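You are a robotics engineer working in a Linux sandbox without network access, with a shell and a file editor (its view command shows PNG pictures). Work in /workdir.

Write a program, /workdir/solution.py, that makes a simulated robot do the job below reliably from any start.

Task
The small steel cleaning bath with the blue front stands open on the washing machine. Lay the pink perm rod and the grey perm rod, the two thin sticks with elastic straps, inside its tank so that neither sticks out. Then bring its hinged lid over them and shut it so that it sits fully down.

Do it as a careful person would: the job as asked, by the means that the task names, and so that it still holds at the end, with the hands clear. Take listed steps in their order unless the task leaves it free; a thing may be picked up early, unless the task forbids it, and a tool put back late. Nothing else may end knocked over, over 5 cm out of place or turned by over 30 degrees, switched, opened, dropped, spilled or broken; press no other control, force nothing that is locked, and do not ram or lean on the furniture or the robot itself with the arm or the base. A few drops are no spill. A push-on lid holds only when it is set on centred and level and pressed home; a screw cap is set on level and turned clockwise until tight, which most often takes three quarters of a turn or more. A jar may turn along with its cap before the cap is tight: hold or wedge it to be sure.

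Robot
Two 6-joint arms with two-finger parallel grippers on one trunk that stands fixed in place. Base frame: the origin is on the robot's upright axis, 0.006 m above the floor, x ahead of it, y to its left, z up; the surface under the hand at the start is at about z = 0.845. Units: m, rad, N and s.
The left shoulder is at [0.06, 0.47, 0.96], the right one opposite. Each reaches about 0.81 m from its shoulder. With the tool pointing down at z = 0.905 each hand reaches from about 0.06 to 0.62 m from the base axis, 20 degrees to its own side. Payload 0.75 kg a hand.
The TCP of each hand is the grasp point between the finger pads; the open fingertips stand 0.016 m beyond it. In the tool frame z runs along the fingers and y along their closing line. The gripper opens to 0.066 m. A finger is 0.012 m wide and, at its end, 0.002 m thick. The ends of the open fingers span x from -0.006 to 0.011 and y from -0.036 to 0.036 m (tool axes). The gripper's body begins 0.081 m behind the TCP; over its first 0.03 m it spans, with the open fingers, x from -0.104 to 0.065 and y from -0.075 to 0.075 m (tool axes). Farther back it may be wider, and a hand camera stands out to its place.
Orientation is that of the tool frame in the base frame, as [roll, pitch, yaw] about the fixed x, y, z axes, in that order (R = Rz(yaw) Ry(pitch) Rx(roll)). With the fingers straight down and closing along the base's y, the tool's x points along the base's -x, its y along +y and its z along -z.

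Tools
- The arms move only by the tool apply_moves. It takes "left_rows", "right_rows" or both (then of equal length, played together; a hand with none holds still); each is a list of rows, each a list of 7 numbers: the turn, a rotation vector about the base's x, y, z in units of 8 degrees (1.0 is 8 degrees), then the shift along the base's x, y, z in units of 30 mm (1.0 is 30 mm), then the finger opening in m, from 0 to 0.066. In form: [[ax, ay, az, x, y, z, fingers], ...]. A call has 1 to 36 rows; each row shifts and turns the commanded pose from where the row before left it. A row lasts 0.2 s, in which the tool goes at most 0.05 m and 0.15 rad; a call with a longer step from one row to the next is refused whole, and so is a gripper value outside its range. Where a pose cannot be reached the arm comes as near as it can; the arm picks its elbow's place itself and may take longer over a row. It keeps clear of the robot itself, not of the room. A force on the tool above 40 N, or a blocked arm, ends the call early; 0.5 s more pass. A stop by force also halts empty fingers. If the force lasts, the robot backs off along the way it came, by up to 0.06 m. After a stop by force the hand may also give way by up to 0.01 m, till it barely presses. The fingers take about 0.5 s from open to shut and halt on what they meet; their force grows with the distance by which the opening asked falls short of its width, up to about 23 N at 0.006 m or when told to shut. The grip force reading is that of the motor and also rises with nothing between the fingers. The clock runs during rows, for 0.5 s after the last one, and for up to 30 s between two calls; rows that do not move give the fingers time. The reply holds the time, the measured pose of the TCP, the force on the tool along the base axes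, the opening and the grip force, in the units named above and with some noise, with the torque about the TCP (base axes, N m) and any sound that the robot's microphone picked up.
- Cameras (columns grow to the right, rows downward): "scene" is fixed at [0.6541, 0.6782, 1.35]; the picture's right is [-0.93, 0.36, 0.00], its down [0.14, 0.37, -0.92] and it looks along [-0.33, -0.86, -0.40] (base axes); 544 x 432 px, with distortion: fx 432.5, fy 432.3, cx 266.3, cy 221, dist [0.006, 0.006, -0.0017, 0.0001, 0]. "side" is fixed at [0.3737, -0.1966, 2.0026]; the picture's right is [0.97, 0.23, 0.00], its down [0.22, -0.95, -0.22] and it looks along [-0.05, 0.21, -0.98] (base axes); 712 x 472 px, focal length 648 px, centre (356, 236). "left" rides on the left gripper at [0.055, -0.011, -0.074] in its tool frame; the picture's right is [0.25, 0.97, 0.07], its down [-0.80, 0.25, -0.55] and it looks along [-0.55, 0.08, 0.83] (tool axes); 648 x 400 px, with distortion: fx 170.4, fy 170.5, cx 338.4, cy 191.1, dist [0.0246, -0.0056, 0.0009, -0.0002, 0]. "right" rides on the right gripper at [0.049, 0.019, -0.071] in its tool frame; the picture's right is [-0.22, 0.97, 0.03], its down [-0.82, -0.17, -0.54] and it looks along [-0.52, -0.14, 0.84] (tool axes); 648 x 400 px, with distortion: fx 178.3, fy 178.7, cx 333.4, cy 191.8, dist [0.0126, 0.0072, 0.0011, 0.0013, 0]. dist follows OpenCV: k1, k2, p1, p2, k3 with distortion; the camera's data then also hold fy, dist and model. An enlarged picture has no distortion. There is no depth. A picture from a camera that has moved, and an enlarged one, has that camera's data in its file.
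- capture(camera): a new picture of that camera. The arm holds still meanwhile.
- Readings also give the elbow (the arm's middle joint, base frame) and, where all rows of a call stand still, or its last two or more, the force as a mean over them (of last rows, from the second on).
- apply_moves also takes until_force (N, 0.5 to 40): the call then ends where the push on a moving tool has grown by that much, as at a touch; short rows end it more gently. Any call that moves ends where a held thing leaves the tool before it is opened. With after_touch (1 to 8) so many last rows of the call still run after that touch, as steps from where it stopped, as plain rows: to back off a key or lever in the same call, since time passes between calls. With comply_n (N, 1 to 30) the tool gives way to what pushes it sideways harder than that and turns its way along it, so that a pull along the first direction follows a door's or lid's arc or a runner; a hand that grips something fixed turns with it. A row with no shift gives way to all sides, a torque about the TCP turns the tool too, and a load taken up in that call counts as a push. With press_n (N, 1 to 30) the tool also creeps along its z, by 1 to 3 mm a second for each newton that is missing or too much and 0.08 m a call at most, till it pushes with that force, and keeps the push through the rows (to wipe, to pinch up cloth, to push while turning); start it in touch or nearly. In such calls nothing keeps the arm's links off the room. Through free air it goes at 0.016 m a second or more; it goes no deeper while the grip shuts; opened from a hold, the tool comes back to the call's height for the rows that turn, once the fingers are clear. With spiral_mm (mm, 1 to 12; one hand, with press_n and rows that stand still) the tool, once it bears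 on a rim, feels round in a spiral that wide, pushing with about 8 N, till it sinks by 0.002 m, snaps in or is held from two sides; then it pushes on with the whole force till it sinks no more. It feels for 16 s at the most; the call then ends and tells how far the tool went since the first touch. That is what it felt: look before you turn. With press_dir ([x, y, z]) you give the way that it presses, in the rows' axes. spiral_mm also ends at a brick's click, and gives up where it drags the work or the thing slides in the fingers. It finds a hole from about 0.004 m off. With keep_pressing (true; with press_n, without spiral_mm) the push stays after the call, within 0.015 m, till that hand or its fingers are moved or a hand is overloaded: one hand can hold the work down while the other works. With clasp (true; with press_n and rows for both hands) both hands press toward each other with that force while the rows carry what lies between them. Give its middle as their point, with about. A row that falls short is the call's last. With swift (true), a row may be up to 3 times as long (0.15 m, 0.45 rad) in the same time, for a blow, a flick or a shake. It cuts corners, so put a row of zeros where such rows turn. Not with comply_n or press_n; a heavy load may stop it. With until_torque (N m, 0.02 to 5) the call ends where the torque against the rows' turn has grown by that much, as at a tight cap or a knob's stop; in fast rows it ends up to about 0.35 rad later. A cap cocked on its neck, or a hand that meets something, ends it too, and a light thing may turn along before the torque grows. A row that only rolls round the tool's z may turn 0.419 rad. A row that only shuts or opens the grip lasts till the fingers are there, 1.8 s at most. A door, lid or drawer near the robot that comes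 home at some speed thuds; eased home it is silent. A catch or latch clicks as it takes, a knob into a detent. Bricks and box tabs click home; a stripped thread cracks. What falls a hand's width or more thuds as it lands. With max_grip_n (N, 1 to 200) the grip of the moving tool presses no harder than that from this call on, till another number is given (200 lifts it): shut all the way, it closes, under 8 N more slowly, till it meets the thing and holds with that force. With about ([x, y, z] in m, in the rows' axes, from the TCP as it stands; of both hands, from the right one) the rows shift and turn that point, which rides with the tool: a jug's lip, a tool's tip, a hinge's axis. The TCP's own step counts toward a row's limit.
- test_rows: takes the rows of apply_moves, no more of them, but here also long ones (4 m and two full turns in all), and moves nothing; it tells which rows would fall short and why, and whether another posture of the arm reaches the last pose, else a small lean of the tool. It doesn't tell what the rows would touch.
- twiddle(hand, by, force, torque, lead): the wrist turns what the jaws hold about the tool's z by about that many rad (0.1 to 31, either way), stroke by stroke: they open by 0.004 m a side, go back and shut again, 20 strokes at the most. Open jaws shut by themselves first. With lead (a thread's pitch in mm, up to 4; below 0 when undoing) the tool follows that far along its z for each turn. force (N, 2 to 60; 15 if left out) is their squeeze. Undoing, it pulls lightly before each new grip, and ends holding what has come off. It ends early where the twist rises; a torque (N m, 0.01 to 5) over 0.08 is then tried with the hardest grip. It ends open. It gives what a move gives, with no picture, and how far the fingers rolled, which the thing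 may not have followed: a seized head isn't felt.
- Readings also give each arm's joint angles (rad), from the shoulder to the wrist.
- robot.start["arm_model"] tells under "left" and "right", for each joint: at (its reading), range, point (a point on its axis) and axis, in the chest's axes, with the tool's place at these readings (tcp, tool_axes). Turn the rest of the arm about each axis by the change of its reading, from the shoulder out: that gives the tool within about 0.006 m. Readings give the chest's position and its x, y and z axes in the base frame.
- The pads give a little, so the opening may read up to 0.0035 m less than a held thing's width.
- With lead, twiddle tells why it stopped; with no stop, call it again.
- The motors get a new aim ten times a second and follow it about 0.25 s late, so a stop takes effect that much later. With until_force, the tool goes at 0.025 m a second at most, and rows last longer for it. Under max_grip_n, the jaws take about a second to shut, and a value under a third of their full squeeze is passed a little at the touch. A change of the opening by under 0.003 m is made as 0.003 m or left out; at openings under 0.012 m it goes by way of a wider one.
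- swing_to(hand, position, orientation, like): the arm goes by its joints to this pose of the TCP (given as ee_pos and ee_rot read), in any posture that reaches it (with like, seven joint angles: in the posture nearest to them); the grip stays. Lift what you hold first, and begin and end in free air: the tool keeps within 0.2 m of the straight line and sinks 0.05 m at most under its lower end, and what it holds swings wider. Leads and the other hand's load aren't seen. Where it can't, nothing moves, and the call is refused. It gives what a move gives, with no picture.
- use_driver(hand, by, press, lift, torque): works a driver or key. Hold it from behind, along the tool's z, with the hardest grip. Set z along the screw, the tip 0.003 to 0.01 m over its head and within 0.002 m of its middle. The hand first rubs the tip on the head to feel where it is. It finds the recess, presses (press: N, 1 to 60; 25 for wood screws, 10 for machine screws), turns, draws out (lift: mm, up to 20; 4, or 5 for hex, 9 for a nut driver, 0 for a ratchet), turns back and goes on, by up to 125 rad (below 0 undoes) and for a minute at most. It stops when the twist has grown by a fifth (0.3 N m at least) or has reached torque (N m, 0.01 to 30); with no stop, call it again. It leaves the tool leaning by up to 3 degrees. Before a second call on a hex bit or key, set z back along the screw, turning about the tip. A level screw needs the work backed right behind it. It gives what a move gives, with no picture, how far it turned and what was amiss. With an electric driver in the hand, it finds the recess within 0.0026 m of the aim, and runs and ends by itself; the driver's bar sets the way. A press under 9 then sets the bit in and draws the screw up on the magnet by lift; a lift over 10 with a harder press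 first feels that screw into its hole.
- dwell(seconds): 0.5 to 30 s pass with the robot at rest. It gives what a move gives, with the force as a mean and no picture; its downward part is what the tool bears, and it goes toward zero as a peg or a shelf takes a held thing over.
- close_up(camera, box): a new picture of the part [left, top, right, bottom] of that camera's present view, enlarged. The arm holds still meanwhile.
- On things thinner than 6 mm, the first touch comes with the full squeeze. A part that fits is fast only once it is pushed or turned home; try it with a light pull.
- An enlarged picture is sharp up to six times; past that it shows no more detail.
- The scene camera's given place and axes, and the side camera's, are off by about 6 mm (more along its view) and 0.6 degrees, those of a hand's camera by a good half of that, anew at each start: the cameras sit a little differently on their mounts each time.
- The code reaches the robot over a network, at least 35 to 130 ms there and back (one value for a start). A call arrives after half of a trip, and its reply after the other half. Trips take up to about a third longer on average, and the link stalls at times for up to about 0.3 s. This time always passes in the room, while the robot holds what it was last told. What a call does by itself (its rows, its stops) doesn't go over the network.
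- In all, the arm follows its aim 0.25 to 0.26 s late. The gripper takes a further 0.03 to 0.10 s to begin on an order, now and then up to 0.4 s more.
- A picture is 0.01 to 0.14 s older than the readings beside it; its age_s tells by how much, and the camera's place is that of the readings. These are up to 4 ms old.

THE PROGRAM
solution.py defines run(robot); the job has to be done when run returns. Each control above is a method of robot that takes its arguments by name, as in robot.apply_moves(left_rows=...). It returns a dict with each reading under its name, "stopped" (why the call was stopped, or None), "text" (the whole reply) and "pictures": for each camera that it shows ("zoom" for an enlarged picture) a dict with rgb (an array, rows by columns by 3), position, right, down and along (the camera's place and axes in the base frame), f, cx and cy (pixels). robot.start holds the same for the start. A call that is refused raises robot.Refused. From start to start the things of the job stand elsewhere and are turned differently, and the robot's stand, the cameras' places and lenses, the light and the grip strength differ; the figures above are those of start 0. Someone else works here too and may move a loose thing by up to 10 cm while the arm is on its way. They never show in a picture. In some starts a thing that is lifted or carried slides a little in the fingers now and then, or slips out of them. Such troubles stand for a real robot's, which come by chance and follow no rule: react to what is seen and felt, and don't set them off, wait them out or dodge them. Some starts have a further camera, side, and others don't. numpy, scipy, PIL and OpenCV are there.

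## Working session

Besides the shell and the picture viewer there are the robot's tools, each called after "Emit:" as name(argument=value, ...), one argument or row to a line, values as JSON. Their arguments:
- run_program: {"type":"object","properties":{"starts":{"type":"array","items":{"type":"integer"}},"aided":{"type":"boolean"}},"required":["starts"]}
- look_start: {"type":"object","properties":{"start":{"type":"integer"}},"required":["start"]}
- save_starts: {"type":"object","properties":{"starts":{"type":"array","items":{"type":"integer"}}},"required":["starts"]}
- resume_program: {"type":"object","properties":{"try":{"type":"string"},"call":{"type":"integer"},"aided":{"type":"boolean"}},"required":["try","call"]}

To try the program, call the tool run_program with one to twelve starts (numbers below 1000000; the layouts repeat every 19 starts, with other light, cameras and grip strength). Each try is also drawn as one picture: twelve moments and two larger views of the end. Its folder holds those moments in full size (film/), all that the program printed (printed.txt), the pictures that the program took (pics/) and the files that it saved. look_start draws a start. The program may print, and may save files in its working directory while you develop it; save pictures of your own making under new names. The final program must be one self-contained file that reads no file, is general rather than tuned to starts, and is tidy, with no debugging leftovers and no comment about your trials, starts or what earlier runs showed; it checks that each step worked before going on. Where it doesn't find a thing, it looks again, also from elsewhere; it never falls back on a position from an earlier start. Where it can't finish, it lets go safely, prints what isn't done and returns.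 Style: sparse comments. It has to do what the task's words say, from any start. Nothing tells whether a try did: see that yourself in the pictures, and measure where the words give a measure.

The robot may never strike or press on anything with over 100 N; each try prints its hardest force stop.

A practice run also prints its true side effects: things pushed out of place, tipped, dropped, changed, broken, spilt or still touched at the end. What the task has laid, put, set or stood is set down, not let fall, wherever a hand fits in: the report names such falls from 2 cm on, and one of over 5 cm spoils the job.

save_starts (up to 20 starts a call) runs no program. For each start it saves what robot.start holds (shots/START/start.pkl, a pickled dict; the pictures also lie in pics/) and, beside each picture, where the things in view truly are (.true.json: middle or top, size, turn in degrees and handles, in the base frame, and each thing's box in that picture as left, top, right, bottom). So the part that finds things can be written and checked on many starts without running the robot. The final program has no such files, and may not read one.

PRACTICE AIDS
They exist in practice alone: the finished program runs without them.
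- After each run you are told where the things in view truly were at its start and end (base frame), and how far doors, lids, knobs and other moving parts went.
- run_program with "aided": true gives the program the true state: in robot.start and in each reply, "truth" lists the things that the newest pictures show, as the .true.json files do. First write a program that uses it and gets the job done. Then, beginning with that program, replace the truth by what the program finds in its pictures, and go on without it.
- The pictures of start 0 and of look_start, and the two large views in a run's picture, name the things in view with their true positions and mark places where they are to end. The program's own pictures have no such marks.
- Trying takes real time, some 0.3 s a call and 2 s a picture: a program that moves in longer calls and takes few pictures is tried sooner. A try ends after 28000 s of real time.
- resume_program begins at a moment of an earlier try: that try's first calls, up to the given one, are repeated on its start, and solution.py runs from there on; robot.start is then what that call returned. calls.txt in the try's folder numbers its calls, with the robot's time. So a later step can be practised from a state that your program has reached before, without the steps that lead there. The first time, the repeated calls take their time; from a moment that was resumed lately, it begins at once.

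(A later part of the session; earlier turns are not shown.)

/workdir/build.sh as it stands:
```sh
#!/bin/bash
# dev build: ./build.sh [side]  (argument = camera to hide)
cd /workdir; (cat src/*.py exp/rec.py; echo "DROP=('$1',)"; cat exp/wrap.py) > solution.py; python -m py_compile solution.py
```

```bash
cd /workdir && cat src/3_rods.py; cat src/4_plan.py
```

```text
# ---------------------------------------------------------------- rods and other things on the work top

ROD_HALF, ROD_END, ROD_WAIST, ROD_HEIGHT = 0.0382, 0.0065, 0.0041, 0.0075
STATIONS = np.linspace(-0.93, 0.93, 12)
PROFILE = ROD_WAIST + (ROD_END - ROD_WAIST) * np.abs(STATIONS)
BLACK = -1.15  # tone against the bare top


@dataclass(frozen=True)
class Rod:
    colour: str
    middle: np.ndarray
    yaw: float
    half: float = ROD_HALF
    match: float = 0.0

    @property
    def points(self):
        return rod_points(self.middle, heading(self.yaw))


def heading(yaw):
    return vec(np.cos(yaw), np.sin(yaw), 0)


def rod_points(middle, direction):
    """Centres of balls as thick as the rod's ends that fill it."""
    return middle[..., None, :] + scaled(np.linspace(-1, 1, 7) * (ROD_HALF - ROD_END), direction[..., None, :])


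def backdrop(view, bath, point, radius):
    """The tone of the bright, bare surface round a point."""
    around = point + grid(*[np.linspace(-radius, radius, 25)] * 2, [0])
    tones = view.pick(view.tone, view.project(around))[bath.leaves_seen(view, around)]
    if len(tones) < 10:
        tones = view.tone[::8, ::8].reshape(-1, 3)
    return np.median(tones[tones[:, 1] >= np.median(tones[:, 1])], axis=0)


def colour_match(view, bath, colour, point, radius):
    """For each pixel, how much it looks like that rod, from 0 to 1. On the top, grey has to be thin and darker."""
    tones = view.tone - backdrop(view, bath, point, radius)
    red, green, blue = np.moveaxis(tones, -1, 0)
    if colour == "pink":
        margins = [red - green - 0.12, blue - green + 0.1]
    else:
        margins = [0.25 - (red - green), 0.45 - np.ptp(tones, axis=-1)]
        if point[2] < bath.z + TANK_FLOOR:
            disc = cv2.getStructuringElement(cv2.MORPH_ELLIPSE, (int(0.028 * view.scale(point)) | 1,) * 2)
            beside = cv2.morphologyEx(green, cv2.MORPH_CLOSE, disc)
            margins += [beside - green - 0.06, beside + 1.0, green - beside - BLACK - 0.05]
    return np.clip(np.min(margins, 0) / 0.12, 0, 1)


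def rod_match(view, bath, hue, middle, yaw, half):
    """How well the picture shows a rod's colour and waisted outline, with no edges going on past its ends."""
    def edge(points, normals):
        pixels = view.project(points)
        normals = unit(view.project(points + 0.001 * normals) - pixels)
        slopes = view.blend(view.slope, pixels + np.multiply.outer((0, -blur, blur), normals))
        steep = (np.abs((slopes * normals).sum(-1)) - 2 * np.abs((slopes * normals[..., ::-1]) @ [1, -1])).clip(1e-6)
        crest = (steep[0] / steep.max(0)) ** 3 * steep[0] / (steep[0] + view.faint)
        return np.where(bath.leaves_seen(view, points), crest, 0.3).mean(-1)

    blur = max(1.2, 0.0007 * view.scale(middle.mean(0)))
    middle, direction = middle[:, None], heading(yaw)[:, None]
    across = unit(np.cross(direction, middle - view.origin))
    axis = middle + scaled(np.outer(half, STATIONS), direction)
    seen = bath.leaves_seen(view, axis)
    sides, fills, ends = [], [], []
    for sign in (-1, 1):
        flank = scaled(np.outer(half / ROD_HALF, PROFILE), sign * across)
        sides.append(edge(axis + flank, across))
        fills.append(np.where(seen, view.pick(hue, view.project(axis + 0.55 * flank)), 0.7).mean(-1))
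        end = middle + scaled(sign * half[:, None], direction)
        ray = unit(end - view.origin)
        outward = sign * np.cross(ray, across)
        cap = scaled(np.abs((ray * direction).sum(-1)) * [0.9, 1, 0.9], outward) + scaled([-0.45, 0, 0.45], across)
        past = scaled([1.5, 1.5, 2.4, 2.4], sign * direction) + scaled([-0.85, 0.85] * 2, across)
        ends.append(edge(end + ROD_END * cap, outward) - 0.7 * edge(end + ROD_END * past, across))
    return (sum(sides) + np.minimum(*sides) + sum(ends)) / 5 * np.minimum(0.4 * (sum(fills) + np.minimum(*fills)), 1)


def fit_rod(view, bath, hue, rod):
    """Slide the rod and each of its ends in turn to where they match best."""
    doubt = ROD_HALF * (0.05 + 0.022 / norm(rod.middle - view.origin))
    along, across = heading(rod.yaw + np.array([0, np.pi / 2]))
    moves = np.array([[*0.003 * across, 0, 0], [0, 0, 0, 0.08, 0], [*0.015 * along, 0, 0],
                      *[[*0.006 * sign * along, 0, 0.006] for sign in (-1, 1)],
                      *[[*0.002 * sign * across, 0.002 / ROD_HALF, 0] for sign in (-1, 1)]])
    for move in np.vstack([moves, moves, moves / 3]):
        trials = [*rod.middle, rod.yaw, rod.half] + np.outer(np.linspace(-1, 1, 41), move)
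        trials[:, 4] = trials[:, 4].clip(ROD_HALF - doubt, ROD_HALF + doubt)
        scores = rod_match(view, bath, hue, trials[:, :3], *trials[:, 3:].T)
        best = trials[scores.argmax()]
        rod = Rod(rod.colour, best[:3], *best[3:], scores.max())
    return rod


def search_rod(view, bath, colour, centre, reach):
    """The likeliest poses, best first, of a rod whose middle is level with the centre and within reach of it."""
    hue = colour_match(view, bath, colour, centre, np.clip(reach, 0.06, 0.2))
    places = centre + grid(*[np.arange(-reach, reach, 0.002)] * 2, [0])
    places = places[bath.leaves_seen(view, places) & (view.pick(hue, view.project(places)) > 0.3)
                    & ((tank_room(bath.to_own(places)) > 0) == (centre[2] > bath.z + TANK_FLOOR))]
    if not len(places):
        return []
    reward = view.edge_reward(max(1.2, 0.0012 * view.scale(centre)))
    stations = np.r_[-1.6, -1.3, STATIONS, 1.3, 1.6]
    within = np.abs(stations) < 1
    yaws, scores = np.arange(36) * np.pi / 36, []
    for direction in heading(yaws):
        flank = scaled(np.interp(stations, STATIONS, PROFILE), unit(np.cross(direction, places - view.origin))[:, None])
        pixels = view.project(places[:, None] + scaled(ROD_HALF * stations, direction) + [flank, -flank])
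        column, row = np.moveaxis(np.clip(np.rint(pixels), 0, view.size - 1).astype(int), -1, 0)
        sides = reward[direction_bins(pixels[:, :, -1:] - pixels[:, :, :1]), row, column] @ np.where(within, 1, -2)
        filled = view.pick(hue, pixels.mean(0))
        scores.append((sides.sum(0) + sides.min(0) + filled @ np.where(within, 0.5, -1)) * filled[:, within].mean(-1))
    rods = [fit_rod(view, bath, hue, Rod(colour, places[k], yaws[np.argmax(scores, 0)[k]], size * ROD_HALF))
            for k in peaks(places, np.max(scores, 0), 0.005 + reach / 30, 4 + int(40 * reach))
            for size in ((1,) if reach > 0.1 else (0.9, 1, 1.13))]
    return [rods[k] for k in peaks(np.array([rod.middle for rod in rods]), [rod.match for rod in rods], 0.025, 4)]


def lies_on_top(view, bath, rod):
    """Whether the same surface shows on both sides of a rod, unlike beside a strip of trim below the top's edge."""
    across = unit(np.cross(heading(rod.yaw), rod.middle - view.origin))
    beside = rod.points[:, None, None] + scaled(np.outer((-1, 1), np.arange(0.009, 0.02, 0.002)), across)
    tones = (view.pick(view.tone, view.project(beside)) - backdrop(view, bath, rod.middle, 0.06))[..., 1]
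    return np.ptp(np.median(tones * bath.leaves_seen(view, beside), 0).max(-1)) < 0.55


@dataclass(frozen=True)
class Sighting:
    view: View
    rod: Rod
    doubt: float  # how far the line of sight may miss the rod

    @property
    def ray(self):
        return unit(self.rod.middle - self.view.origin)

    def aligned(self, middle):
        """The view, shifted so that the rod in it lies at that place and has about its usual size."""
        trust = 0.75 * (self.rod.match > 0.6 and abs(self.ray @ heading(self.rod.yaw)) < 0.6)
        origin = middle + (self.view.origin - self.rod.middle) * (ROD_HALF / self.rod.half) ** trust
        return self.view.fixed([*self.view.fix[:3], *(origin - self.view.given_origin)])


def merged(sightings):
    """The rod that fits all its sightings best."""
    rods = [sighting.rod for sighting in sightings]
    weights = [(np.eye(3) - np.outer(sighting.ray, sighting.ray))[:2, :2] / sighting.doubt ** 2 for sighting in sightings]
    place = np.linalg.solve(sum(weights), sum(weight @ rod.middle[:2] for weight, rod in zip(weights, rods)))
    steepest = min(sightings, key=lambda sighting: sighting.ray[2] * sighting.rod.match).rod
    return replace(steepest, middle=vec(*place, steepest.middle[2]), match=np.mean([rod.match for rod in rods]))


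def find_cord(views, bath, rod):
    """Points near the rod that look like cord or plug in every view that shows them."""
    points = rod.middle + grid(*[np.arange(-0.12, 0.121, 0.004)] * 2, np.arange(-0.002, 0.13, 0.004))
    points = points[(tank_room(bath.to_own(points)) < -0.02) & (cKDTree(rod.points).query(points)[0] > 0.013)]
    support = np.zeros(len(points))
    for view in views:
        scale = view.scale(rod.middle)
        black = ((view.tone - backdrop(view, bath, rod.middle, 0.08)).max(-1) < BLACK + 0.15).astype(np.uint8)
        broad = cv2.morphologyEx(black, cv2.MORPH_OPEN, np.ones((int(0.06 * scale) | 1,) * 2, np.uint8))
        pixels = view.project(points)
        seen = bath.leaves_seen(view, points, 0.004)
        near_black, near_broad = (view.pick(cv2.distanceTransform(1 - mask, cv2.DIST_L2, 3), pixels) < reach * scale
                                  for mask, reach in ((black, 0.002 + 0.02 * norm(points - rod.middle)), (broad, 0.02)))
        keep = near_black | ~seen
        points, support = points[keep], (support + (seen & ~near_broad))[keep]
    return points[support >= min(len(views), 2)]


def find_mugs(views, bath):
    """Feet of coloured, upright things about as big as a mug."""
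    feet = grid(np.arange(*WORK_AREA[0], 0.008), np.arange(*WORK_AREA[1], 0.008), [bath.z])
    feet = feet[tank_room(bath.to_own(feet)) < -0.045]
    sweep, height = grid(np.linspace(-1.1, 1.1, 6), np.linspace(0.012, 0.085, 5)).T
    scores = np.zeros(len(feet))
    for view in views:
        facing = np.arctan2(*(view.origin - feet).T[1::-1])
        wall = feet[:, None] + 0.04 * heading(facing[:, None] + sweep) + scaled(height, Z)
        tones = view.pick(view.tone, view.project(wall)) - backdrop(view, bath, bath.foot, 0.2)
        seen = bath.leaves_seen(view, wall + 0.3 * unit(wall - view.origin), 0.005)
        scores += (seen * np.where(tones[..., 2] - tones[..., 0] > 0.45, 1, -1)).mean(1)
    return [feet[k] for k in peaks(feet, np.where(scores > 0.4, scores, -np.inf), 0.15, 2)]


def find_unfit(views, bath):
    """Points at the height of the top where it is not seen to be bare."""
    points = grid(np.arange(0.15, 0.75, 0.006), np.arange(-0.32, 0.32, 0.006), [bath.z])
    bare, marked = np.zeros((2, len(points)), bool)
    for view in views:
        pixels = view.project(points)
        seen = bath.leaves_seen(view, points, 0.008)
        odd = np.abs(view.pick(view.tone, pixels) - backdrop(view, bath, bath.foot, 0.17)).max(-1) > 0.5
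        bare, marked = bare | seen, marked | seen & odd
    return points[marked | ~bare]


# ---------------------------------------------------------------- planning

TOP_HOVER, TANK_HOVER, GRASP_GAP, RELEASE_GAP = 0.05, 0.08, 0.036, 0.02
GRIP_OFFSETS, GRIP_PITCHES = np.linspace(-0.027, 0.027, 7), np.radians(np.arange(-54, 55, 6))
EASY, TOO_HARD = 4.0, 30.0


def cloud(*points):
    return cKDTree(np.vstack([np.zeros((1, 3)), *points]))


def cloud_distance(tree, points, limit):
    return np.minimum(tree.query(points, distance_upper_bound=limit)[0], limit)


class Scene:
    """What is known of the work top."""

    def __init__(self, bath):
        self.bath = bath
        self.mugs = []
        self.cord = cloud()  # with its plug
        self.unfit = cloud()  # where no rod may be laid
        self.laid = cloud()  # rods in the tank
        self.failed_reaches = []

    def surroundings_distance(self, points):
        mugs = [corner_distance(norm((points - foot)[..., :2]) - 0.047, points[..., 2] - foot[2] - 0.1)
                for foot in self.mugs]
        return reduce(np.minimum, mugs, WORK_AREA[0][1] - 0.06 - points[..., 0])

    def distance(self, points):
        return reduce(np.minimum, [self.bath.body_distance(points), self.bath.lid_distance(points),
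                                   self.surroundings_distance(points)])


@dataclass(frozen=True)
class Grip:
    """How a rod sits in the fingers: how far from its middle they hold it, and how they are tipped along it."""
    offset: float
    pitch: float

    @property
    def direction(self):
        return vec(-np.cos(self.pitch), 0, -np.sin(self.pitch))

    @property
    def middle(self):
        depth = (ROD_HEIGHT - 0.006 * np.abs(np.sin(self.pitch))) / np.cos(self.pitch)
        return TIP - scaled(depth, Z) - scaled(self.offset, self.direction)

    @property
    def points(self):
        return rod_points(self.middle, self.direction)

    @property
    def cost(self):
        return 0.6 * self.pitch ** 2 + (self.offset / 0.032) ** 2

    def change_cost(self, other):
        return 2000 * np.abs(other.offset - self.offset) + 100 * np.abs(other.pitch - self.pitch)


@dataclass(frozen=True)
class Reach:
    """A true pose of the tool and the straight way from there to its hover."""
    place: np.ndarray
    axes: np.ndarray
    lift: np.ndarray

    @property
    def hover(self):
        return self.place + self.lift, self.axes

    def path(self, count):
        return self.place + np.multiply.outer(np.linspace(0, 1, count), self.lift), self.axes


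@dataclass(frozen=True)
class Transfer:
    cost: float
    arm: "Arm"
    grip: Grip
    drop: Reach
    into_tank: bool

    @property
    def middle(self):
        return self.drop.place + self.drop.axes @ self.grip.middle


def reach_for(grip, middle, yaw, lean, tilt=0.0, slant=0.5, height=TOP_HOVER):
    """The reach for a lying rod. lean turns the tool round the rod, tilt raises one end of the rod,
    slant bends the way up toward the tool's own direction."""
    axes = about(Z, yaw) @ about(Y, tilt) @ about(X, lean) @ about(Y, np.pi + grip.pitch)
    place = middle - np.einsum("...ij,...j", axes, grip.middle)
    way = scaled(1 - slant, Z) - scaled(slant, axes[..., 2])
    return Reach(place, axes, height * way / np.maximum(way[..., 2:], 0.3))


def posture_cost(arm, scene, joints):
    return 1.5 * arm.model.strain(joints) + crowding(scene.distance(arm.model.links(joints)[1]).min(-1), 0.05, 0.075)


def reach_cost(arm, scene, reach, gap):
    path = reach.path(2 + int(reach.lift[..., 2].max() / 0.06))
    points = posed(*path, arm.shape(gap))
    palm_height = points[0, :, FINGER_POINTS:, 2].min(-1) - scene.bath.z
    repeats = sum(np.exp(-(norm(reach.place - failed.place) / 0.03) ** 2 - (norm((reach.axes - failed.axes) @ Z) / 0.35) ** 2)
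                  for failed in scene.failed_reaches)
    room = scene.distance(points).min(-1)
    return (3 * crowding(room.min(0), 0.008, 0.026) + 2 * crowding(room[-1], 0.016, 0.04) + crowding(palm_height, 0.015, 0.035)
            + posture_cost(arm, scene, arm.joints_for(*path)).max(0) + 2 * repeats)


def cord_cost(arm, scene, reach):
    """The price of brushing the cord or the plug, and a far higher one of catching them in the grip."""
    brushed = 1 - cloud_distance(scene.cord, posed(*reach.path(2), arm.shape(GRASP_GAP)), 0.01) / 0.01
    local = (scene.cord.data[::1 + scene.cord.n // 400] - reach.place[:, None]) @ reach.axes
    between = corner_distance(np.abs(local[..., 0] - TIP[0]) - 0.007 - 0.35 * (TIP[2] - local[..., 2]),
                              np.abs(local[..., 1]) - GRASP_GAP / 2, np.abs(local[..., 2] + 0.03) - 0.046)
    return 1.5 * brushed.max((0, -1)) + 0.05 * brushed.sum((0, -1)) + 5 * np.clip(1 - between.min(-1) / 0.012, 0, 1.5) ** 2


def grasp_cost(arm, scene, grip, middle, yaw, lean):
    reach = reach_for(grip, middle, yaw, lean)
    return grip.cost + 7 * lean ** 2 + reach_cost(arm, scene, reach, GRASP_GAP) + cord_cost(arm, scene, reach)


def plan_grasp(arm, scene, rod, grip):
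    """Cost, yaw and lean of the best way to take the rod in that grip."""
    options = grid([rod.yaw, rod.yaw + np.pi], np.radians([-30, -22, -14, -7, 0, 7, 14, 22, 30]))
    costs = grasp_cost(arm, scene, grip, rod.middle, *options.T)
    return costs.min(), *options[costs.argmin()]


def grip_prices(arm, scene, rod):
    """A function that tells what it costs to take the rod in a grip, and the least of these costs."""
    table = np.array([[plan_grasp(arm, scene, rod, Grip(offset, pitch))[0] for pitch in GRIP_PITCHES]
                      for offset in GRIP_OFFSETS])
    between = RegularGridInterpolator((GRIP_OFFSETS, GRIP_PITCHES), table)
    return lambda grip: between(vec(grip.offset, grip.pitch)), table.min()


def plan_into_tank(arm, scene, price):
    bath = scene.bath

    def unpack(offset, pitch, along, across, yaw, lean, tilt, slant):
        level = np.maximum(FLOAT_LEVEL + 0.004, TANK_FLOOR + ROD_HEIGHT + ROD_HALF * np.abs(np.sin(tilt)))
        grip, spot = Grip(offset, pitch), bath.to_base(vec(along, across, level))
        return grip, reach_for(grip, spot, bath.yaw + yaw, lean, tilt, slant, TANK_HOVER), 5 * tilt ** 2 + 0.2 * slant ** 2

    def cost(*numbers):
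        grip, drop, extra = unpack(*numbers)
        rod = posed(*drop.path(6), grip.points)
        toward_lid = bath.to_own(drop.place - 0.085 * drop.axes[..., 2])[:, 1]
        return (price(grip) + extra + reach_cost(arm, scene, drop, RELEASE_GAP) + crowding(-toward_lid, -0.04, -0.03)
                + 2 * crowding(bath.body_distance(rod).min((0, -1)) - ROD_END, 0.004, 0.02)
                + 1.5 * (1 - cloud_distance(scene.laid, rod[0], 0.024).min(-1) / 0.024))

    total, numbers = cheapest(
        minimise(cost, [GRIP_OFFSETS[[0, -1]], GRIP_PITCHES[[0, -1]], (-0.06, 0.06), (-0.035, 0.035),
                        (yaw - 0.55, yaw + 0.55), (-0.9, 0.9), (-0.55, 0.55), (0, 1)], rounds=60)
        for yaw in np.arange(-4, 4) * np.pi / 4)
    return Transfer(total, arm, *unpack(*numbers)[:2], True)


def plan_onto_top(arm, scene, price, onward=None):
    """Lay the rod on a free spot of the top, where the other arm can take it for an onward transfer."""
    def unpack(offset, pitch, x, y, yaw, lean):
        grip, spot = Grip(offset, pitch), vec(x, y, scene.bath.z + ROD_HEIGHT)
        return grip, reach_for(grip, spot, yaw, lean), spot

    def cost(flip, other_lean, *numbers):
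        grip, drop, spot = unpack(*numbers)
        yaw, lean = numbers[4:]
        free = cloud_distance(scene.unfit, rod_points(spot, heading(yaw)), 0.06).min(-1)
        total = price(grip) + lean ** 2 + reach_cost(arm, scene, drop, GRASP_GAP) + 2 * crowding(free, 0.025, 0.06)
        if onward:
            total += grasp_cost(onward.arm, scene, onward.grip, spot, yaw + flip, other_lean) - onward.grip.cost
            total += onward.cost + 1
        return total

    total, numbers = cheapest(
        minimise(cost, [(flip, flip), (-0.52, 0.52), GRIP_OFFSETS[[0, -1]], GRIP_PITCHES[[0, -1]],
                        (0.25, 0.65), (-0.2, 0.2), (yaw - 0.9, yaw + 0.9), (-0.7, 0.7)])
        for flip in (0, np.pi) for yaw in np.arange(4) * np.pi / 2)
    return Transfer(total, arm, *unpack(*numbers[2:])[:2], False)


def plan_transfer(arm, other, scene, price, least, may_hand_over):
    """The best next move for a rod: into the tank, or to where the other arm can take it there."""
    plans = [plan_into_tank(arm, scene, price)]
    if plans[0].cost > (least + EASY if may_hand_over else TOO_HARD):
        onward = plan_into_tank(other, scene, lambda grip: 2 * grip.cost)
        if least + onward.cost + 1 < plans[0].cost:
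            plans.append(plan_onto_top(arm, scene, price, onward))
    return min(plans, key=lambda plan: plan.cost)


def cheapest(results):
    return min(results, key=lambda result: result[0])


def plan_slide(arm, scene, grasp, grip):
    """The level shift that draws the grasped rod clear of the cord before it is lifted."""
    shifts = grid(*[np.linspace(-0.08, 0.08, 17)] * 2, [0])
    places = grasp.place + np.concatenate([np.linspace(0 * shifts, shifts, 5)[1:],
                                           np.linspace(shifts, shifts + 2.5 * grasp.lift, 12)[1:]])
    hand = posed(places[1::2], grasp.axes, arm.shape(0.01)[::2])
    snag = 1 - cloud_distance(scene.cord, posed(places, grasp.axes, grip.points), 0.026).min((0, -1)) / 0.026
    brush = 1 - cloud_distance(scene.cord, hand, 0.012).min(-1) / 0.012
    costs = (12 * norm(shifts) + 10 * snag ** 2 + 3 * brush.mean(0) + crowding(scene.distance(hand).min((0, -1)), 0.0, 0.012)
             + 0.3 * posture_cost(arm, scene, arm.joints_for(places[3:9], grasp.axes)).max(0))
    return shifts[costs.argmin()] * (snag[len(shifts) // 2] > 0)


def plan_route(arm, scene, goal, load):
    """Postures from the present one to the goal, and the hand's room at each."""
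    start = arm.joints
    steps = np.linspace(0, 1, 25)[:, None]

    def trace(bulges, stride):
        early, late = np.split(vec(*bulges)[..., None, :], 2, -1)
        joints = start + steps * (goal - start) + 8 * steps * (1 - steps) * (early * (1 - steps) ** 2 + late * steps ** 2)
        place, axes = arm.true_pose_at(joints)
        return joints, place, posed(place, axes, np.vstack([arm.shape(arm.gap)[::stride], load]))

    def cost(*bulges):
        joints, place, points = trace(bulges, 3)
        room, height = scene.distance(points).min(-1), points[..., 2].min(-1) - scene.bath.z
        to_ends = [norm(place - place[:, [end]]) for end in (0, -1)]
        wanted_room = np.minimum(room[:, :1] + 0.4 * to_ends[0], room[:, -1:] + 0.4 * to_ends[1]).clip(max=0.045)
        aside = [norm((place - place[:, [end]])[..., :2]) for end in (0, -1)]
        wanted_height = np.minimum(height[:, :1] + 1.5 * aside[0], height[:, -1:] + 1.5 * aside[1]).clip(max=0.14)
        return (3 * norm(np.diff(points[:, :, ::25], axis=1)).sum(1).mean(-1) + 0.2 * norm(vec(*bulges)) ** 2
                + crowding(room - wanted_room, -0.012, 0).max(1) + crowding(height - wanted_height, -0.03, 0).max(1)
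                + 0.4 * posture_cost(arm, scene, joints[:, 1::2]).mean(1))

    bulges = np.zeros(12)
    if np.abs(goal - start).max() > 0.12:
        _, bulges = minimise(cost, np.outer([0.3, 0.5, 0.5, 0.4, 0.5, 0.6] * 2, (-1, 1)), size=30, rounds=50)
    joints, _, points = trace(bulges, 1)
    return joints, scene.distance(points).min(-1)


def plan_look(arm, scene, target, eyes=(), distances=(0.3, 0.5)):
    """A true pose clear of all things from which the hand's camera sees the target, from another side than eyes."""
    def pose(forward, sideways, roll, distance):
        axes = turn(vec(forward, sideways, 0)) @ about(Z, roll) @ about(Y, np.pi)
        return target - np.einsum("...ij,...j", axes, arm.lens + scaled(distance, SIGHT)), axes

    def cost(*numbers):
        place, axes = pose(*numbers)
        joints, points = arm.joints_for(place, axes), posed(place, axes, arm.shape(WIDE_OPEN)[::3])
        sight, lens = axes @ SIGHT, place + axes @ arm.lens
        blocked = scene.bath.hides(target + grid(*[(-0.025, 0.025)] * 2, [0.005]), lens[:, None], 0)
        bath_aside = np.einsum("...i,...ij", unit(scene.bath.top - lens) - sight, axes) * (1.6, 0.8, 0.8)
        return (posture_cost(arm, scene, joints) + crowding(scene.distance(points).min(-1), 0.05, 0.08)
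                + crowding(points[..., 2].min(-1) - scene.bath.z, 0.15, 0.18) + 3 * blocked.mean(-1)
                + 2 * (1 + sight[:, 2]) + 0.1 * joints[:, 5] ** 2 + 2 * (numbers[3] - distances[0]) + norm(bath_aside) ** 2
                + sum(2 * np.clip(1 - norm(sight - unit(target - eye)) / 0.7, 0, 1) for eye in eyes))

    return pose(*minimise(cost, [(-1.1, 1.1), (-1.1, 1.1), (-np.pi, np.pi), distances], size=30, rounds=30)[1])


def plan_stroke(arm, scene, end):
    """Cost and true poses for shut fingertips that push the lid's outside round its hinge to the angle end.
    The first pose leads in and the last leads away."""
    bath, shape = scene.bath, arm.shape(0)
    angles = np.pad(np.linspace(bath.lid, end, 7), 1, "edge")[:, None]
    standoff = np.pad(np.full(7, 0.002), 1, constant_values=0.035)[:, None]
    wanted = np.minimum(0.35 * norm(shape - TIP) - 0.006, 0.03)

    def poses(across, radius, forward, sideways, roll, more_forward, more_sideways):
        swing = vec(forward + (angles - end) * more_forward, sideways + (angles - end) * more_sideways, 0)
        axes = turn(swing) @ about(Z, roll) @ about(Y, np.pi)
        touch = bath.to_base(HINGE + np.einsum("...ij,...j", about(-X, angles), vec(across, -radius, standoff)))
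        return touch - axes @ TIP, axes

    def cost(across, radius, *attitude):
        place, axes = poses(across, radius, *attitude)
        points, joints = posed(place, axes, shape), arm.joints_for(place, axes)
        forearm = arm.model.links(joints)[1]
        forearm_room = np.minimum(bath.lid_distance(forearm, angles), bath.body_distance(forearm)).min(-1)
        room = np.minimum(bath.body_distance(points[..., FINGER_POINTS:, :]).min(-1),
                          scene.surroundings_distance(points).min(-1))
        return ((1.5 * arm.model.strain(joints) + crowding(forearm_room, 0.05, 0.075) + crowding(room, 0.015, 0.035)
                 + 2 * crowding((bath.lid_distance(points, angles) - wanted).min(-1), -0.012, 0)).max(0)
                + crowding(np.minimum(0.101 - np.abs(across), 0.137 - radius), 0.016, 0.034) + 10 * (0.12 - radius)
                + 0.5 * norm(vec(*attitude[3:])) ** 2 + (end == 0) * (1 + axes[-1, :, 2, 2]))

    total, numbers = cheapest(
        minimise(cost, [side, (0.07, 0.12), (-1.4, 1.4), (-1.4, 1.4), (-np.pi, np.pi), (-0.7, 0.7), (-0.7, 0.7)], size=30)
        for side in ((-0.084, -0.055), (0.055, 0.084)))
    place, axes = poses(*numbers[:, None])
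    return total, arm, list(zip(place[:, 0], axes[:, 0]))
```

```bash
cd /workdir && ./build.sh && python - <<'E'
import random
random.seed(5)
print([19*random.randint(5,52000)+L for L in [1,4,5,8,10,13,18,0,3,7,11,15]])
E
cat src/2_bath.py
```

```text
[775714, 318159, 923747, 446527, 859836, 921399, 812002, 660079, 36198, 579887, 966313, 310209]
# ---------------------------------------------------------------- pictures

EDGE_BINS = 12


class View:
    """A picture without distortion, with a correction (turn, shift) of its camera's given pose."""

    def __init__(self, camera, picture, robot_parts):
        self.camera, self.slack = camera, camera.slack
        self.posture = camera.arm and camera.arm.model.solve(*camera.arm.pose)
        self.focal = np.array([picture["f"], picture.get("fy", picture["f"])])
        self.middle = np.array([picture["cx"], picture["cy"]]) - 0.5
        self.given_origin, self.given_axes = self.origin, self.axes = camera.true_pose(*picture_pose(picture))
        self.fix = np.zeros(6)
        rgb = np.ascontiguousarray(picture["rgb"], np.uint8)
        if picture.get("dist") is not None:
            lens = np.vstack([np.column_stack([np.diag(self.focal), self.middle]), Z])
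            maps = cv2.initUndistortRectifyMap(lens, np.array(picture["dist"], float), None, lens,
                                               rgb.shape[1::-1], cv2.CV_32FC1)
            rgb = cv2.remap(rgb, *maps, cv2.INTER_CUBIC, borderMode=cv2.BORDER_REPLICATE)
        self.size = np.array(rgb.shape[1::-1])
        self.tone = np.log(cv2.GaussianBlur(rgb.astype(np.float32), (0, 0), 0.7) + 12)
        self.free = self._uncovered(robot_parts)
        self.edge_distance = self._edge_distance()

    def _uncovered(self, robot_parts):
        covered = np.zeros(self.tone.shape[:2], np.uint8)
        for part in robot_parts:
            ahead = part[self.depth(part) > 0.004]
            if len(ahead) > 2:
                cv2.fillConvexPoly(covered, cv2.convexHull(self.project(ahead).astype(np.int32)), 1)
        dark = self.tone.max(-1) < np.percentile(self.tone, 95) - 0.6
        margin = int(0.06 * self.focal[0]) if self.camera.arm else 2
        return ~(dark & (cv2.dilate(covered, np.ones((2 * margin + 1,) * 2, np.uint8)) > 0))

    def _edge_distance(self):
        """For each direction, the distance in pixels to the nearest edge that runs that way."""
        slopes = np.stack([cv2.Scharr(self.tone, -1, *order) / 32 for order in ((1, 0), (0, 1))], -1)
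        red, green, blue = np.moveaxis(slopes, 2, 0)
        self.slope = grey = slopes.mean(2)
        for tint in (0.4 * (blue - red), red - green):
            self.slope = np.where((norm(tint) > norm(self.slope) + 0.01)[..., None], tint, self.slope)
        self.slope *= cv2.erode(self.free.astype(np.uint8), np.ones((5, 5), np.uint8))[..., None]
        self.faint = max(0.01, 3 * np.percentile(norm(grey), 40))
        steep = (self.slope * 100 / self.faint).astype(np.int16)
        edges = cv2.Canny(steep[..., 0].copy(), steep[..., 1].copy(), 100, 200, L2gradient=True) > 0
        heading = np.arctan2(self.slope[..., 0], -self.slope[..., 1])
        step = np.pi / EDGE_BINS
        blank = [~edges | (np.abs(wrap(heading - k * step, np.pi)) > step) for k in range(EDGE_BINS)]
        return np.stack([cv2.distanceTransform(b.astype(np.uint8), cv2.DIST_L2, 5) for b in blank]).clip(0, 999)

    def fixed(self, fix):
        view = copy.copy(self)
        view.fix = np.array(fix, float)
        view.axes, view.origin = turn(view.fix[:3]) @ self.given_axes, self.given_origin + view.fix[3:]
        return view

    def depth(self, points):
        return (points - self.origin) @ self.axes[:, 2]

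    def scale(self, point):
        """Pixels per metre."""
        return self.focal[0] / max(self.depth(point), 0.6 * norm(point - self.origin))

    def project(self, points):
        local = (points - self.origin) @ self.axes
        return np.clip(local[..., :2] / np.maximum(local[..., 2:], 1e-4) * self.focal + self.middle, -2e4, 2e4)

    def pick(self, image, pixels):
        index = np.clip(np.rint(pixels), 0, self.size - 1).astype(int)
        return image[index[..., 1], index[..., 0]]

    def blend(self, image, pixels):
        flat = pixels.reshape(-1, 2)
        padded = np.resize(flat, (len(flat) // 1024 + 1, 1024, 2)).astype(np.float32)
        values = cv2.remap(image, padded, None, cv2.INTER_LINEAR, borderMode=cv2.BORDER_REPLICATE)
        return values.reshape(-1, *image.shape[2:])[:len(flat)].reshape(pixels.shape[:-1] + image.shape[2:])

    def shows(self, pixels):
        return ((pixels > 1) & (pixels < self.size - 2)).all(-1) & self.pick(self.free, pixels)

    def edge_reward(self, tolerance):
        """Nearness to an edge of each direction, less what chance would give thereabouts."""
        near = np.exp(-0.5 * (self.edge_distance / np.float32(tolerance)) ** 2)
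        return np.stack([layer - cv2.blur(layer, (int(20 * tolerance) | 1,) * 2) for layer in near])


# ---------------------------------------------------------------- the bath

HALF_LENGTH, HALF_WIDTH, RIM, FLOAT_LEVEL, TANK_FLOOR = 0.1, 0.066, 0.121, 0.092, 0.062
HINGE = np.array([0, HALF_WIDTH, 0.128])
LID_MIDDLE, LID_HALF = np.array([0, -0.0679, -0.0025]), np.array([0.1, 0.0644, 0.0015])
HANDLE_RADIUS = 0.0037
TIMER = np.array([0.05, -0.073, 0.055])


def outline(*paths, spacing=0.012):
    """Evenly spread points on polylines and the short strokes they stand for."""
    points, strokes = [], []
    for path in paths:
        for start, end in itertools.pairwise(np.array(path, float)):
            count = max(1, round(norm(end - start) / spacing))
            points += [start + (end - start) * (k + 0.5) / count for k in range(count)]
            strokes += [(end - start) / count] * count
    return np.array(points), np.array(strokes)


def ring(corners, z):
    """A level closed polyline, mirrored from its first quarter."""
    half = [*corners, *[(-x, y) for x, y in reversed(corners)]]
    return [(x, y, z) for x, y in [*half, *[(-x, -y) for x, y in half], half[0]]]


BODY_EDGES = outline(
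    *[ring([(HALF_LENGTH, HALF_WIDTH)], z) for z in (0.008, 0.062, RIM)],
    ring([(0.092, 0.057)], RIM),
    ring([(0.0895, 0.034), (0.081, 0.0485), (0.058, 0.0545)], RIM),
    *[[(x, y, 0.008), (x, y, RIM)] for x, y, _ in ring([(HALF_LENGTH, HALF_WIDTH)], 0)[:4]],
    [(x, -HALF_WIDTH, 0.0565 + z) for x, z, _ in ring([(0.0925, 0.0425)], 0)])
LID_EDGES = outline(*[LID_MIDDLE + ring([LID_HALF[:2]], side * LID_HALF[2]) for side in (-1, 1)])
HANDLE_LINE = outline([(side * x, -0.1063, z) for side in (-1, 1)
                       for x, z in ((0.0255, 0.001), (0.025, 0.017), (0.0185, 0.0238))[::-side]])


@dataclass(frozen=True)
class Bath:
    """Own frame: origin under the middle, y toward the hinge. The lid's frame is the same when shut."""
    x: float
    y: float
    z: float
    yaw: float
    lid: float

    @property
    def numbers(self):
        return np.array([self.x, self.y, self.z, self.yaw, self.lid])

    @property
    def foot(self):
        return self.numbers[:3]

    @property
    def top(self):
        return self.foot + RIM * Z

    @property
    def axes(self):
        return about(Z, self.yaw)

    def to_base(self, points):
        return self.foot + np.asarray(points) @ self.axes.T

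    def to_own(self, points):
        return (points - self.foot) @ self.axes

    def own_edges(self, eye=None):
        """Edge points and their strokes, with the handle's outline if it is known from where it is seen."""
        swing = about(X, -self.lid).T
        parts = [BODY_EDGES, (HINGE + LID_EDGES[0] @ swing, LID_EDGES[1] @ swing)]
        if eye is not None:
            points, strokes = HINGE + HANDLE_LINE[0] @ swing, HANDLE_LINE[1] @ swing
            flank = HANDLE_RADIUS * unit(np.cross(strokes, points - self.to_own(eye)))
            parts += [(points + flank, strokes), (points - flank, strokes)]
        return np.concatenate(parts, axis=1)

    def shift_from(self, other):
        return norm(self.to_base(self.own_edges()[0]) - other.to_base(other.own_edges()[0])).max()

    def hides_own(self, points, eye, margin=-0.0007):
        """Whether the body or the lid lies between the eye and points, all in the bath's frame."""
        def crosses(start, end, centre, half):
            ends = [(np.add(centre, side * np.array(half)) - start) / (end - start + 1e-12) for side in (-1, 1)]
            enter = reduce(np.maximum, np.moveaxis(np.minimum(*ends), -1, 0))
            leave = reduce(np.minimum, np.moveaxis(np.maximum(*ends), -1, 0))
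            return (enter < leave) & (leave > 0) & (enter < 1)

        swing, sight = about(X, -self.lid), eye - points
        at_rim = points + scaled((RIM - points[..., 2]) / np.maximum(sight[..., 2], 1e-6), sight)
        through_opening = (tank_room(points) > 0) & (tank_room(at_rim) > margin)
        return (crosses(points, eye, Z * RIM / 2, np.add((HALF_LENGTH, HALF_WIDTH, RIM / 2), margin)) & ~through_opening
                | crosses((points - HINGE) @ swing, (eye - HINGE) @ swing, LID_MIDDLE, LID_HALF + margin))

    def hides(self, points, eye, margin=0.0):
        return self.hides_own(self.to_own(points), self.to_own(eye), margin)

    def leaves_seen(self, view, points, margin=0.002):
        """Whether points are in the picture, with neither the robot nor the bath before them."""
        return view.shows(view.project(points)) & ~self.hides(points, view.origin, margin)

    def edges_in(self, view):
        """Pixels of the edge points, their strokes in pixels and which of them can be seen."""
        points, strokes = self.own_edges(view.origin)
        pixels = view.project(self.to_base(points))
        seen = view.shows(pixels) & ~self.hides_own(points, self.to_own(view.origin))
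        return pixels, 10 * (view.project(self.to_base(points + strokes / 10)) - pixels), seen

    def body_distance(self, points):
        own = self.to_own(points)
        wall = np.maximum(box_distance(own, (0, 0), (HALF_LENGTH, HALF_WIDTH)), tank_room(own))
        return np.minimum(corner_distance(wall, own[..., 2] - RIM), norm(own - TIMER) - 0.024)

    def lid_distance(self, points, angle=None):
        own = (self.to_own(points) - HINGE) @ about(-X, self.lid if angle is None else angle)
        return np.minimum(box_distance(own, LID_MIDDLE, LID_HALF + 0.001),
                          box_distance(own, (0, -0.107, 0.013), (0.03, 0.005, 0.014)))


def tank_room(own):
    """How far points in the bath's frame lie within the tank's walls."""
    return 0.025 - box_distance(own, (0, 0), (0.06, 0.0255))


LIKELY_BATH = Bath(0.45, 0.0, SURFACE, 0.0, np.radians(96))
ANY_BATH = np.array([1.0, 1.0, 0.008, 1e3, 0.15])  # doubt in x, y, z, yaw and lid
SHIFTED_BATH = np.array([0.05, 0.05, 1e-4, 0.3, 0.1])
SAME_BATH = np.array([0.004, 0.004, 3e-4, 0.03, 0.04])
KNOWN_BATH = np.array([1e-4, 1e-4, 1e-4, 1e-4, 0.02])


def direction_bins(strokes):
    return np.rint(np.arctan2(strokes[..., 1], strokes[..., 0]) * EDGE_BINS / np.pi).astype(int) % EDGE_BINS


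def edge_match(bath, view):
    """The share of the bath's visible edges found in the picture, and their visible length in metres."""
    pixels, strokes, seen = bath.edges_in(view)
    scale = view.scale(bath.top)
    column, row = np.rint(pixels[seen]).astype(int).T
    miss = view.edge_distance[direction_bins(strokes[seen]), row, column]
    lengths = np.minimum(norm(strokes[seen]) / scale, 0.014)
    found = lengths @ np.exp(-0.5 * (miss / max(1.2, 0.0015 * scale)) ** 2)
    return found / (lengths.sum() + 0.05), lengths.sum()


def shows_bath(view, bath):
    share, length = edge_match(bath, view)
    return (share - 0.48) * length > 0.09


def nearest_edges(bath, view, reach):
    """For each edge point the picture's edge next to it: its pixel, its normal and a weight."""
    pixels, strokes, seen = bath.edges_in(view)
    scale = view.scale(bath.top)
    along = unit(strokes)
    normals = along[:, ::-1] * [-1, 1]
    spread = max(1.2, reach * scale)
    steps = np.linspace(-2 * spread, 2 * spread, 2 * int(max(8, 2 * spread)) + 1)
    slopes = view.blend(view.slope, pixels[:, None] + steps[:, None] * normals[:, None])
    strength = np.maximum(np.abs((slopes * normals[:, None]).sum(-1))
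                          - 2 * np.abs((slopes * along[:, None]).sum(-1)), 0)
    crest = (strength >= np.roll(strength, 1, 1)) & (strength >= np.roll(strength, -1, 1))
    merit = crest * strength ** 2 / (strength ** 2 + (1.5 * view.faint) ** 2) * np.exp(-0.5 * (steps / spread) ** 2)
    weights = seen * merit.max(1) * np.minimum(norm(strokes) / scale / 0.012, 1)
    noise = max(1.5, 0.002 * scale)
    return pixels + steps[merit.argmax(1), None] * normals, normals * np.sqrt(weights)[:, None] / noise


def fit_bath(bath, views, prior=LIKELY_BATH, doubt=ANY_BATH, reaches=(8, 6, 5, 4, 3, 2, 2, 1.5)):
    """Adjust the bath and the cameras' corrections together till the edges agree."""
    def unpack(state):
        return Bath(*state[:5]), [view.fixed(fix) for view, fix in zip(views, state[5:].reshape(-1, 6))]

    def misfit(state, targets):
        trial, cameras = unpack(state)
        return np.concatenate([((view.project(trial.to_base(trial.own_edges(view.origin)[0])) - pixels) * normals).sum(-1)
                               for view, (pixels, normals) in zip(cameras, targets)]
                              + [(state[:5] - prior.numbers) / doubt]
                              + [view.fix / view.slack for view in cameras])

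    state = np.concatenate([bath.numbers] + [view.fix for view in views])
    for millimetres in reaches:
        trial, cameras = unpack(state)
        targets = [nearest_edges(trial, view, millimetres / 1000) for view in cameras]
        now = misfit(state, targets)
        slopes = np.column_stack([(misfit(state + 1e-5 * step, targets) - now) / 1e-5
                                  for step in np.eye(len(state))])
        state = state - np.linalg.lstsq(slopes, now, rcond=None)[0]
    return unpack(state)


def search_bath(view, like=LIKELY_BATH, reach=0.5):
    """Likely poses, from one picture, of a bath like that one and within reach of it."""
    cell = 0.048
    yaws = np.radians(np.arange(-180, 180, 5))
    spins = about(Z, yaws)
    points, strokes = (values[::2] for values in like.own_edges())
    turned, turned_ends = points @ inverse(spins), (points + strokes) @ inverse(spins)
    reward = view.edge_reward(max(1.3, 0.004 * view.scale(like.top))).ravel()
    shifts = grid(*[np.arange(0.003 - cell / 2, cell / 2, 0.006)] * 2, [0])
    width, height = view.size
    poses, scores = [], []
    feet = grid(np.arange(0.25, 0.8, cell), np.arange(-0.36, 0.37, cell), [like.z])
    for foot in feet[norm(feet - like.foot) < reach]:
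        top = foot + RIM * Z
        pixels = view.project(foot + turned)
        lines = view.project(foot + turned_ends) - pixels
        seen = view.shows(pixels) & ~like.hides_own(points, ((view.origin - foot) @ spins)[:, None])
        weights = seen * np.minimum(norm(lines) / view.scale(top), 0.014)
        index = direction_bins(lines) * width * height + np.rint(pixels).astype(int) @ [1, width]
        offsets = np.rint(view.project(top + shifts) - view.project(top)).astype(int) @ [1, width]
        total = np.einsum("yp,yps->ys", weights, reward.take(index[..., None] + offsets, mode="clip"))
        poses.append(np.column_stack([foot + shifts[total.argmax(1)], yaws]))
        scores.append(total.max(1) / np.sqrt(weights.sum(1) + 0.3))
    poses = np.vstack(poses)
    return [Bath(*poses[k], like.lid) for k in peaks(poses, np.concatenate(scores), (0.025, 0.025, 1, 0.2), 8)]


def register(bath, view, sweep=0.15):
    """Find how a camera is really turned from the bath in its picture."""
    points, _ = bath.own_edges(view.origin)
    _, strokes, _ = bath.edges_in(view)
    seen = ~bath.hides_own(points, bath.to_own(view.origin))
    rays = bath.to_base(points[seen]) - view.origin
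    ahead = unit(bath.top - view.origin)
    across = unit(np.cross(ahead, view.axes[:, 1]))
    swings = np.linspace(-sweep, sweep, 27)
    trials = grid(swings, swings, np.linspace(-0.7 * sweep, 0.7 * sweep, 7))
    turns = turn(trials @ [across, np.cross(ahead, across), ahead])
    pixels = view.project(view.origin + rays @ turns)
    column, row = np.moveaxis(np.clip(np.rint(pixels), 0, view.size - 1).astype(int), -1, 0)
    scale = view.scale(bath.top)
    reward = view.edge_reward(max(1.3, 0.004 * scale))[direction_bins(strokes[seen]), row, column]
    scores = (reward * view.shows(pixels)) @ np.minimum(norm(strokes[seen]) / scale, 0.014)
    fits = []
    for k in peaks(trials, scores, sweep * np.array([0.12, 0.12, 0.3]), 8):
        trial = view.fixed([*turn_vector(turns[k] @ turn(view.fix[:3])), *view.fix[3:]])
        found, (camera,) = fit_bath(bath, [trial], bath, KNOWN_BATH)
        fits.append((found, camera))
    return max(fits, key=lambda fit: evidence(fit[0], [fit[1]]))


def evidence(bath, views):
    """Matched edge length beyond chance, less a price for unlikely camera corrections."""
    total = 0.0
    for view in views:
        share, length = edge_match(bath, view)
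        total += (share - 0.4) * length - 0.004 * norm(view.fix / view.slack) ** 2
    return total


def refine_bath(guesses, views):
    """The bath and corrected views that fit best near a guess, or the first one turned about; None if nothing fits well."""
    guesses = [*guesses, replace(guesses[0], yaw=guesses[0].yaw + np.pi, lid=LIKELY_BATH.lid)]
    fits = [fit_bath(guess, [register(guess, view, 3.3 * view.slack[0])[1] for view in views]) for guess in guesses]
    bath, views = max(fits, key=lambda fit: evidence(*fit))
    bath, views = fit_bath(measure_lid(bath, views), views)
    return (bath, views) if evidence(bath, views) > 0.3 else None


def locate_bath(views):
    fits = sorted((fit_bath(guess, [view]) for view in views for guess in search_bath(view)),
                  key=lambda fit: -evidence(*fit))
    return refine_bath([bath for bath, _ in fits[:3]], views)


def measure_lid(bath, views):
    """The bath with its lid at the angle that the pictures show."""
    angle = max(np.radians(np.arange(0, 103, 1.5)), key=lambda lid: evidence(replace(bath, lid=lid), views))
    bath = replace(bath, lid=angle)
    bath, _ = fit_bath(bath, views, bath, SAME_BATH, (3, 3, 2, 2, 1.5))
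    return replace(bath, lid=max(bath.lid, 0))


def track_bath(bath, views):
    """The bath that fits best if it has been shifted, or its lid swung, before cameras whose poses are known."""
    def refit(guess):
        return fit_bath(guess, views, guess, SHIFTED_BATH)

    guesses = [bath] + [replace(guess, yaw=bath.yaw + wrap(guess.yaw - bath.yaw, np.pi))
                        for view in views for lid in (bath.lid, 0) for guess in search_bath(view, replace(bath, lid=lid), 0.14)]
    fits = sorted(map(refit, guesses), key=lambda fit: -evidence(*fit))
    return max((refit(measure_lid(*fit)) for fit in fits[:3]), key=lambda fit: evidence(*fit))
```

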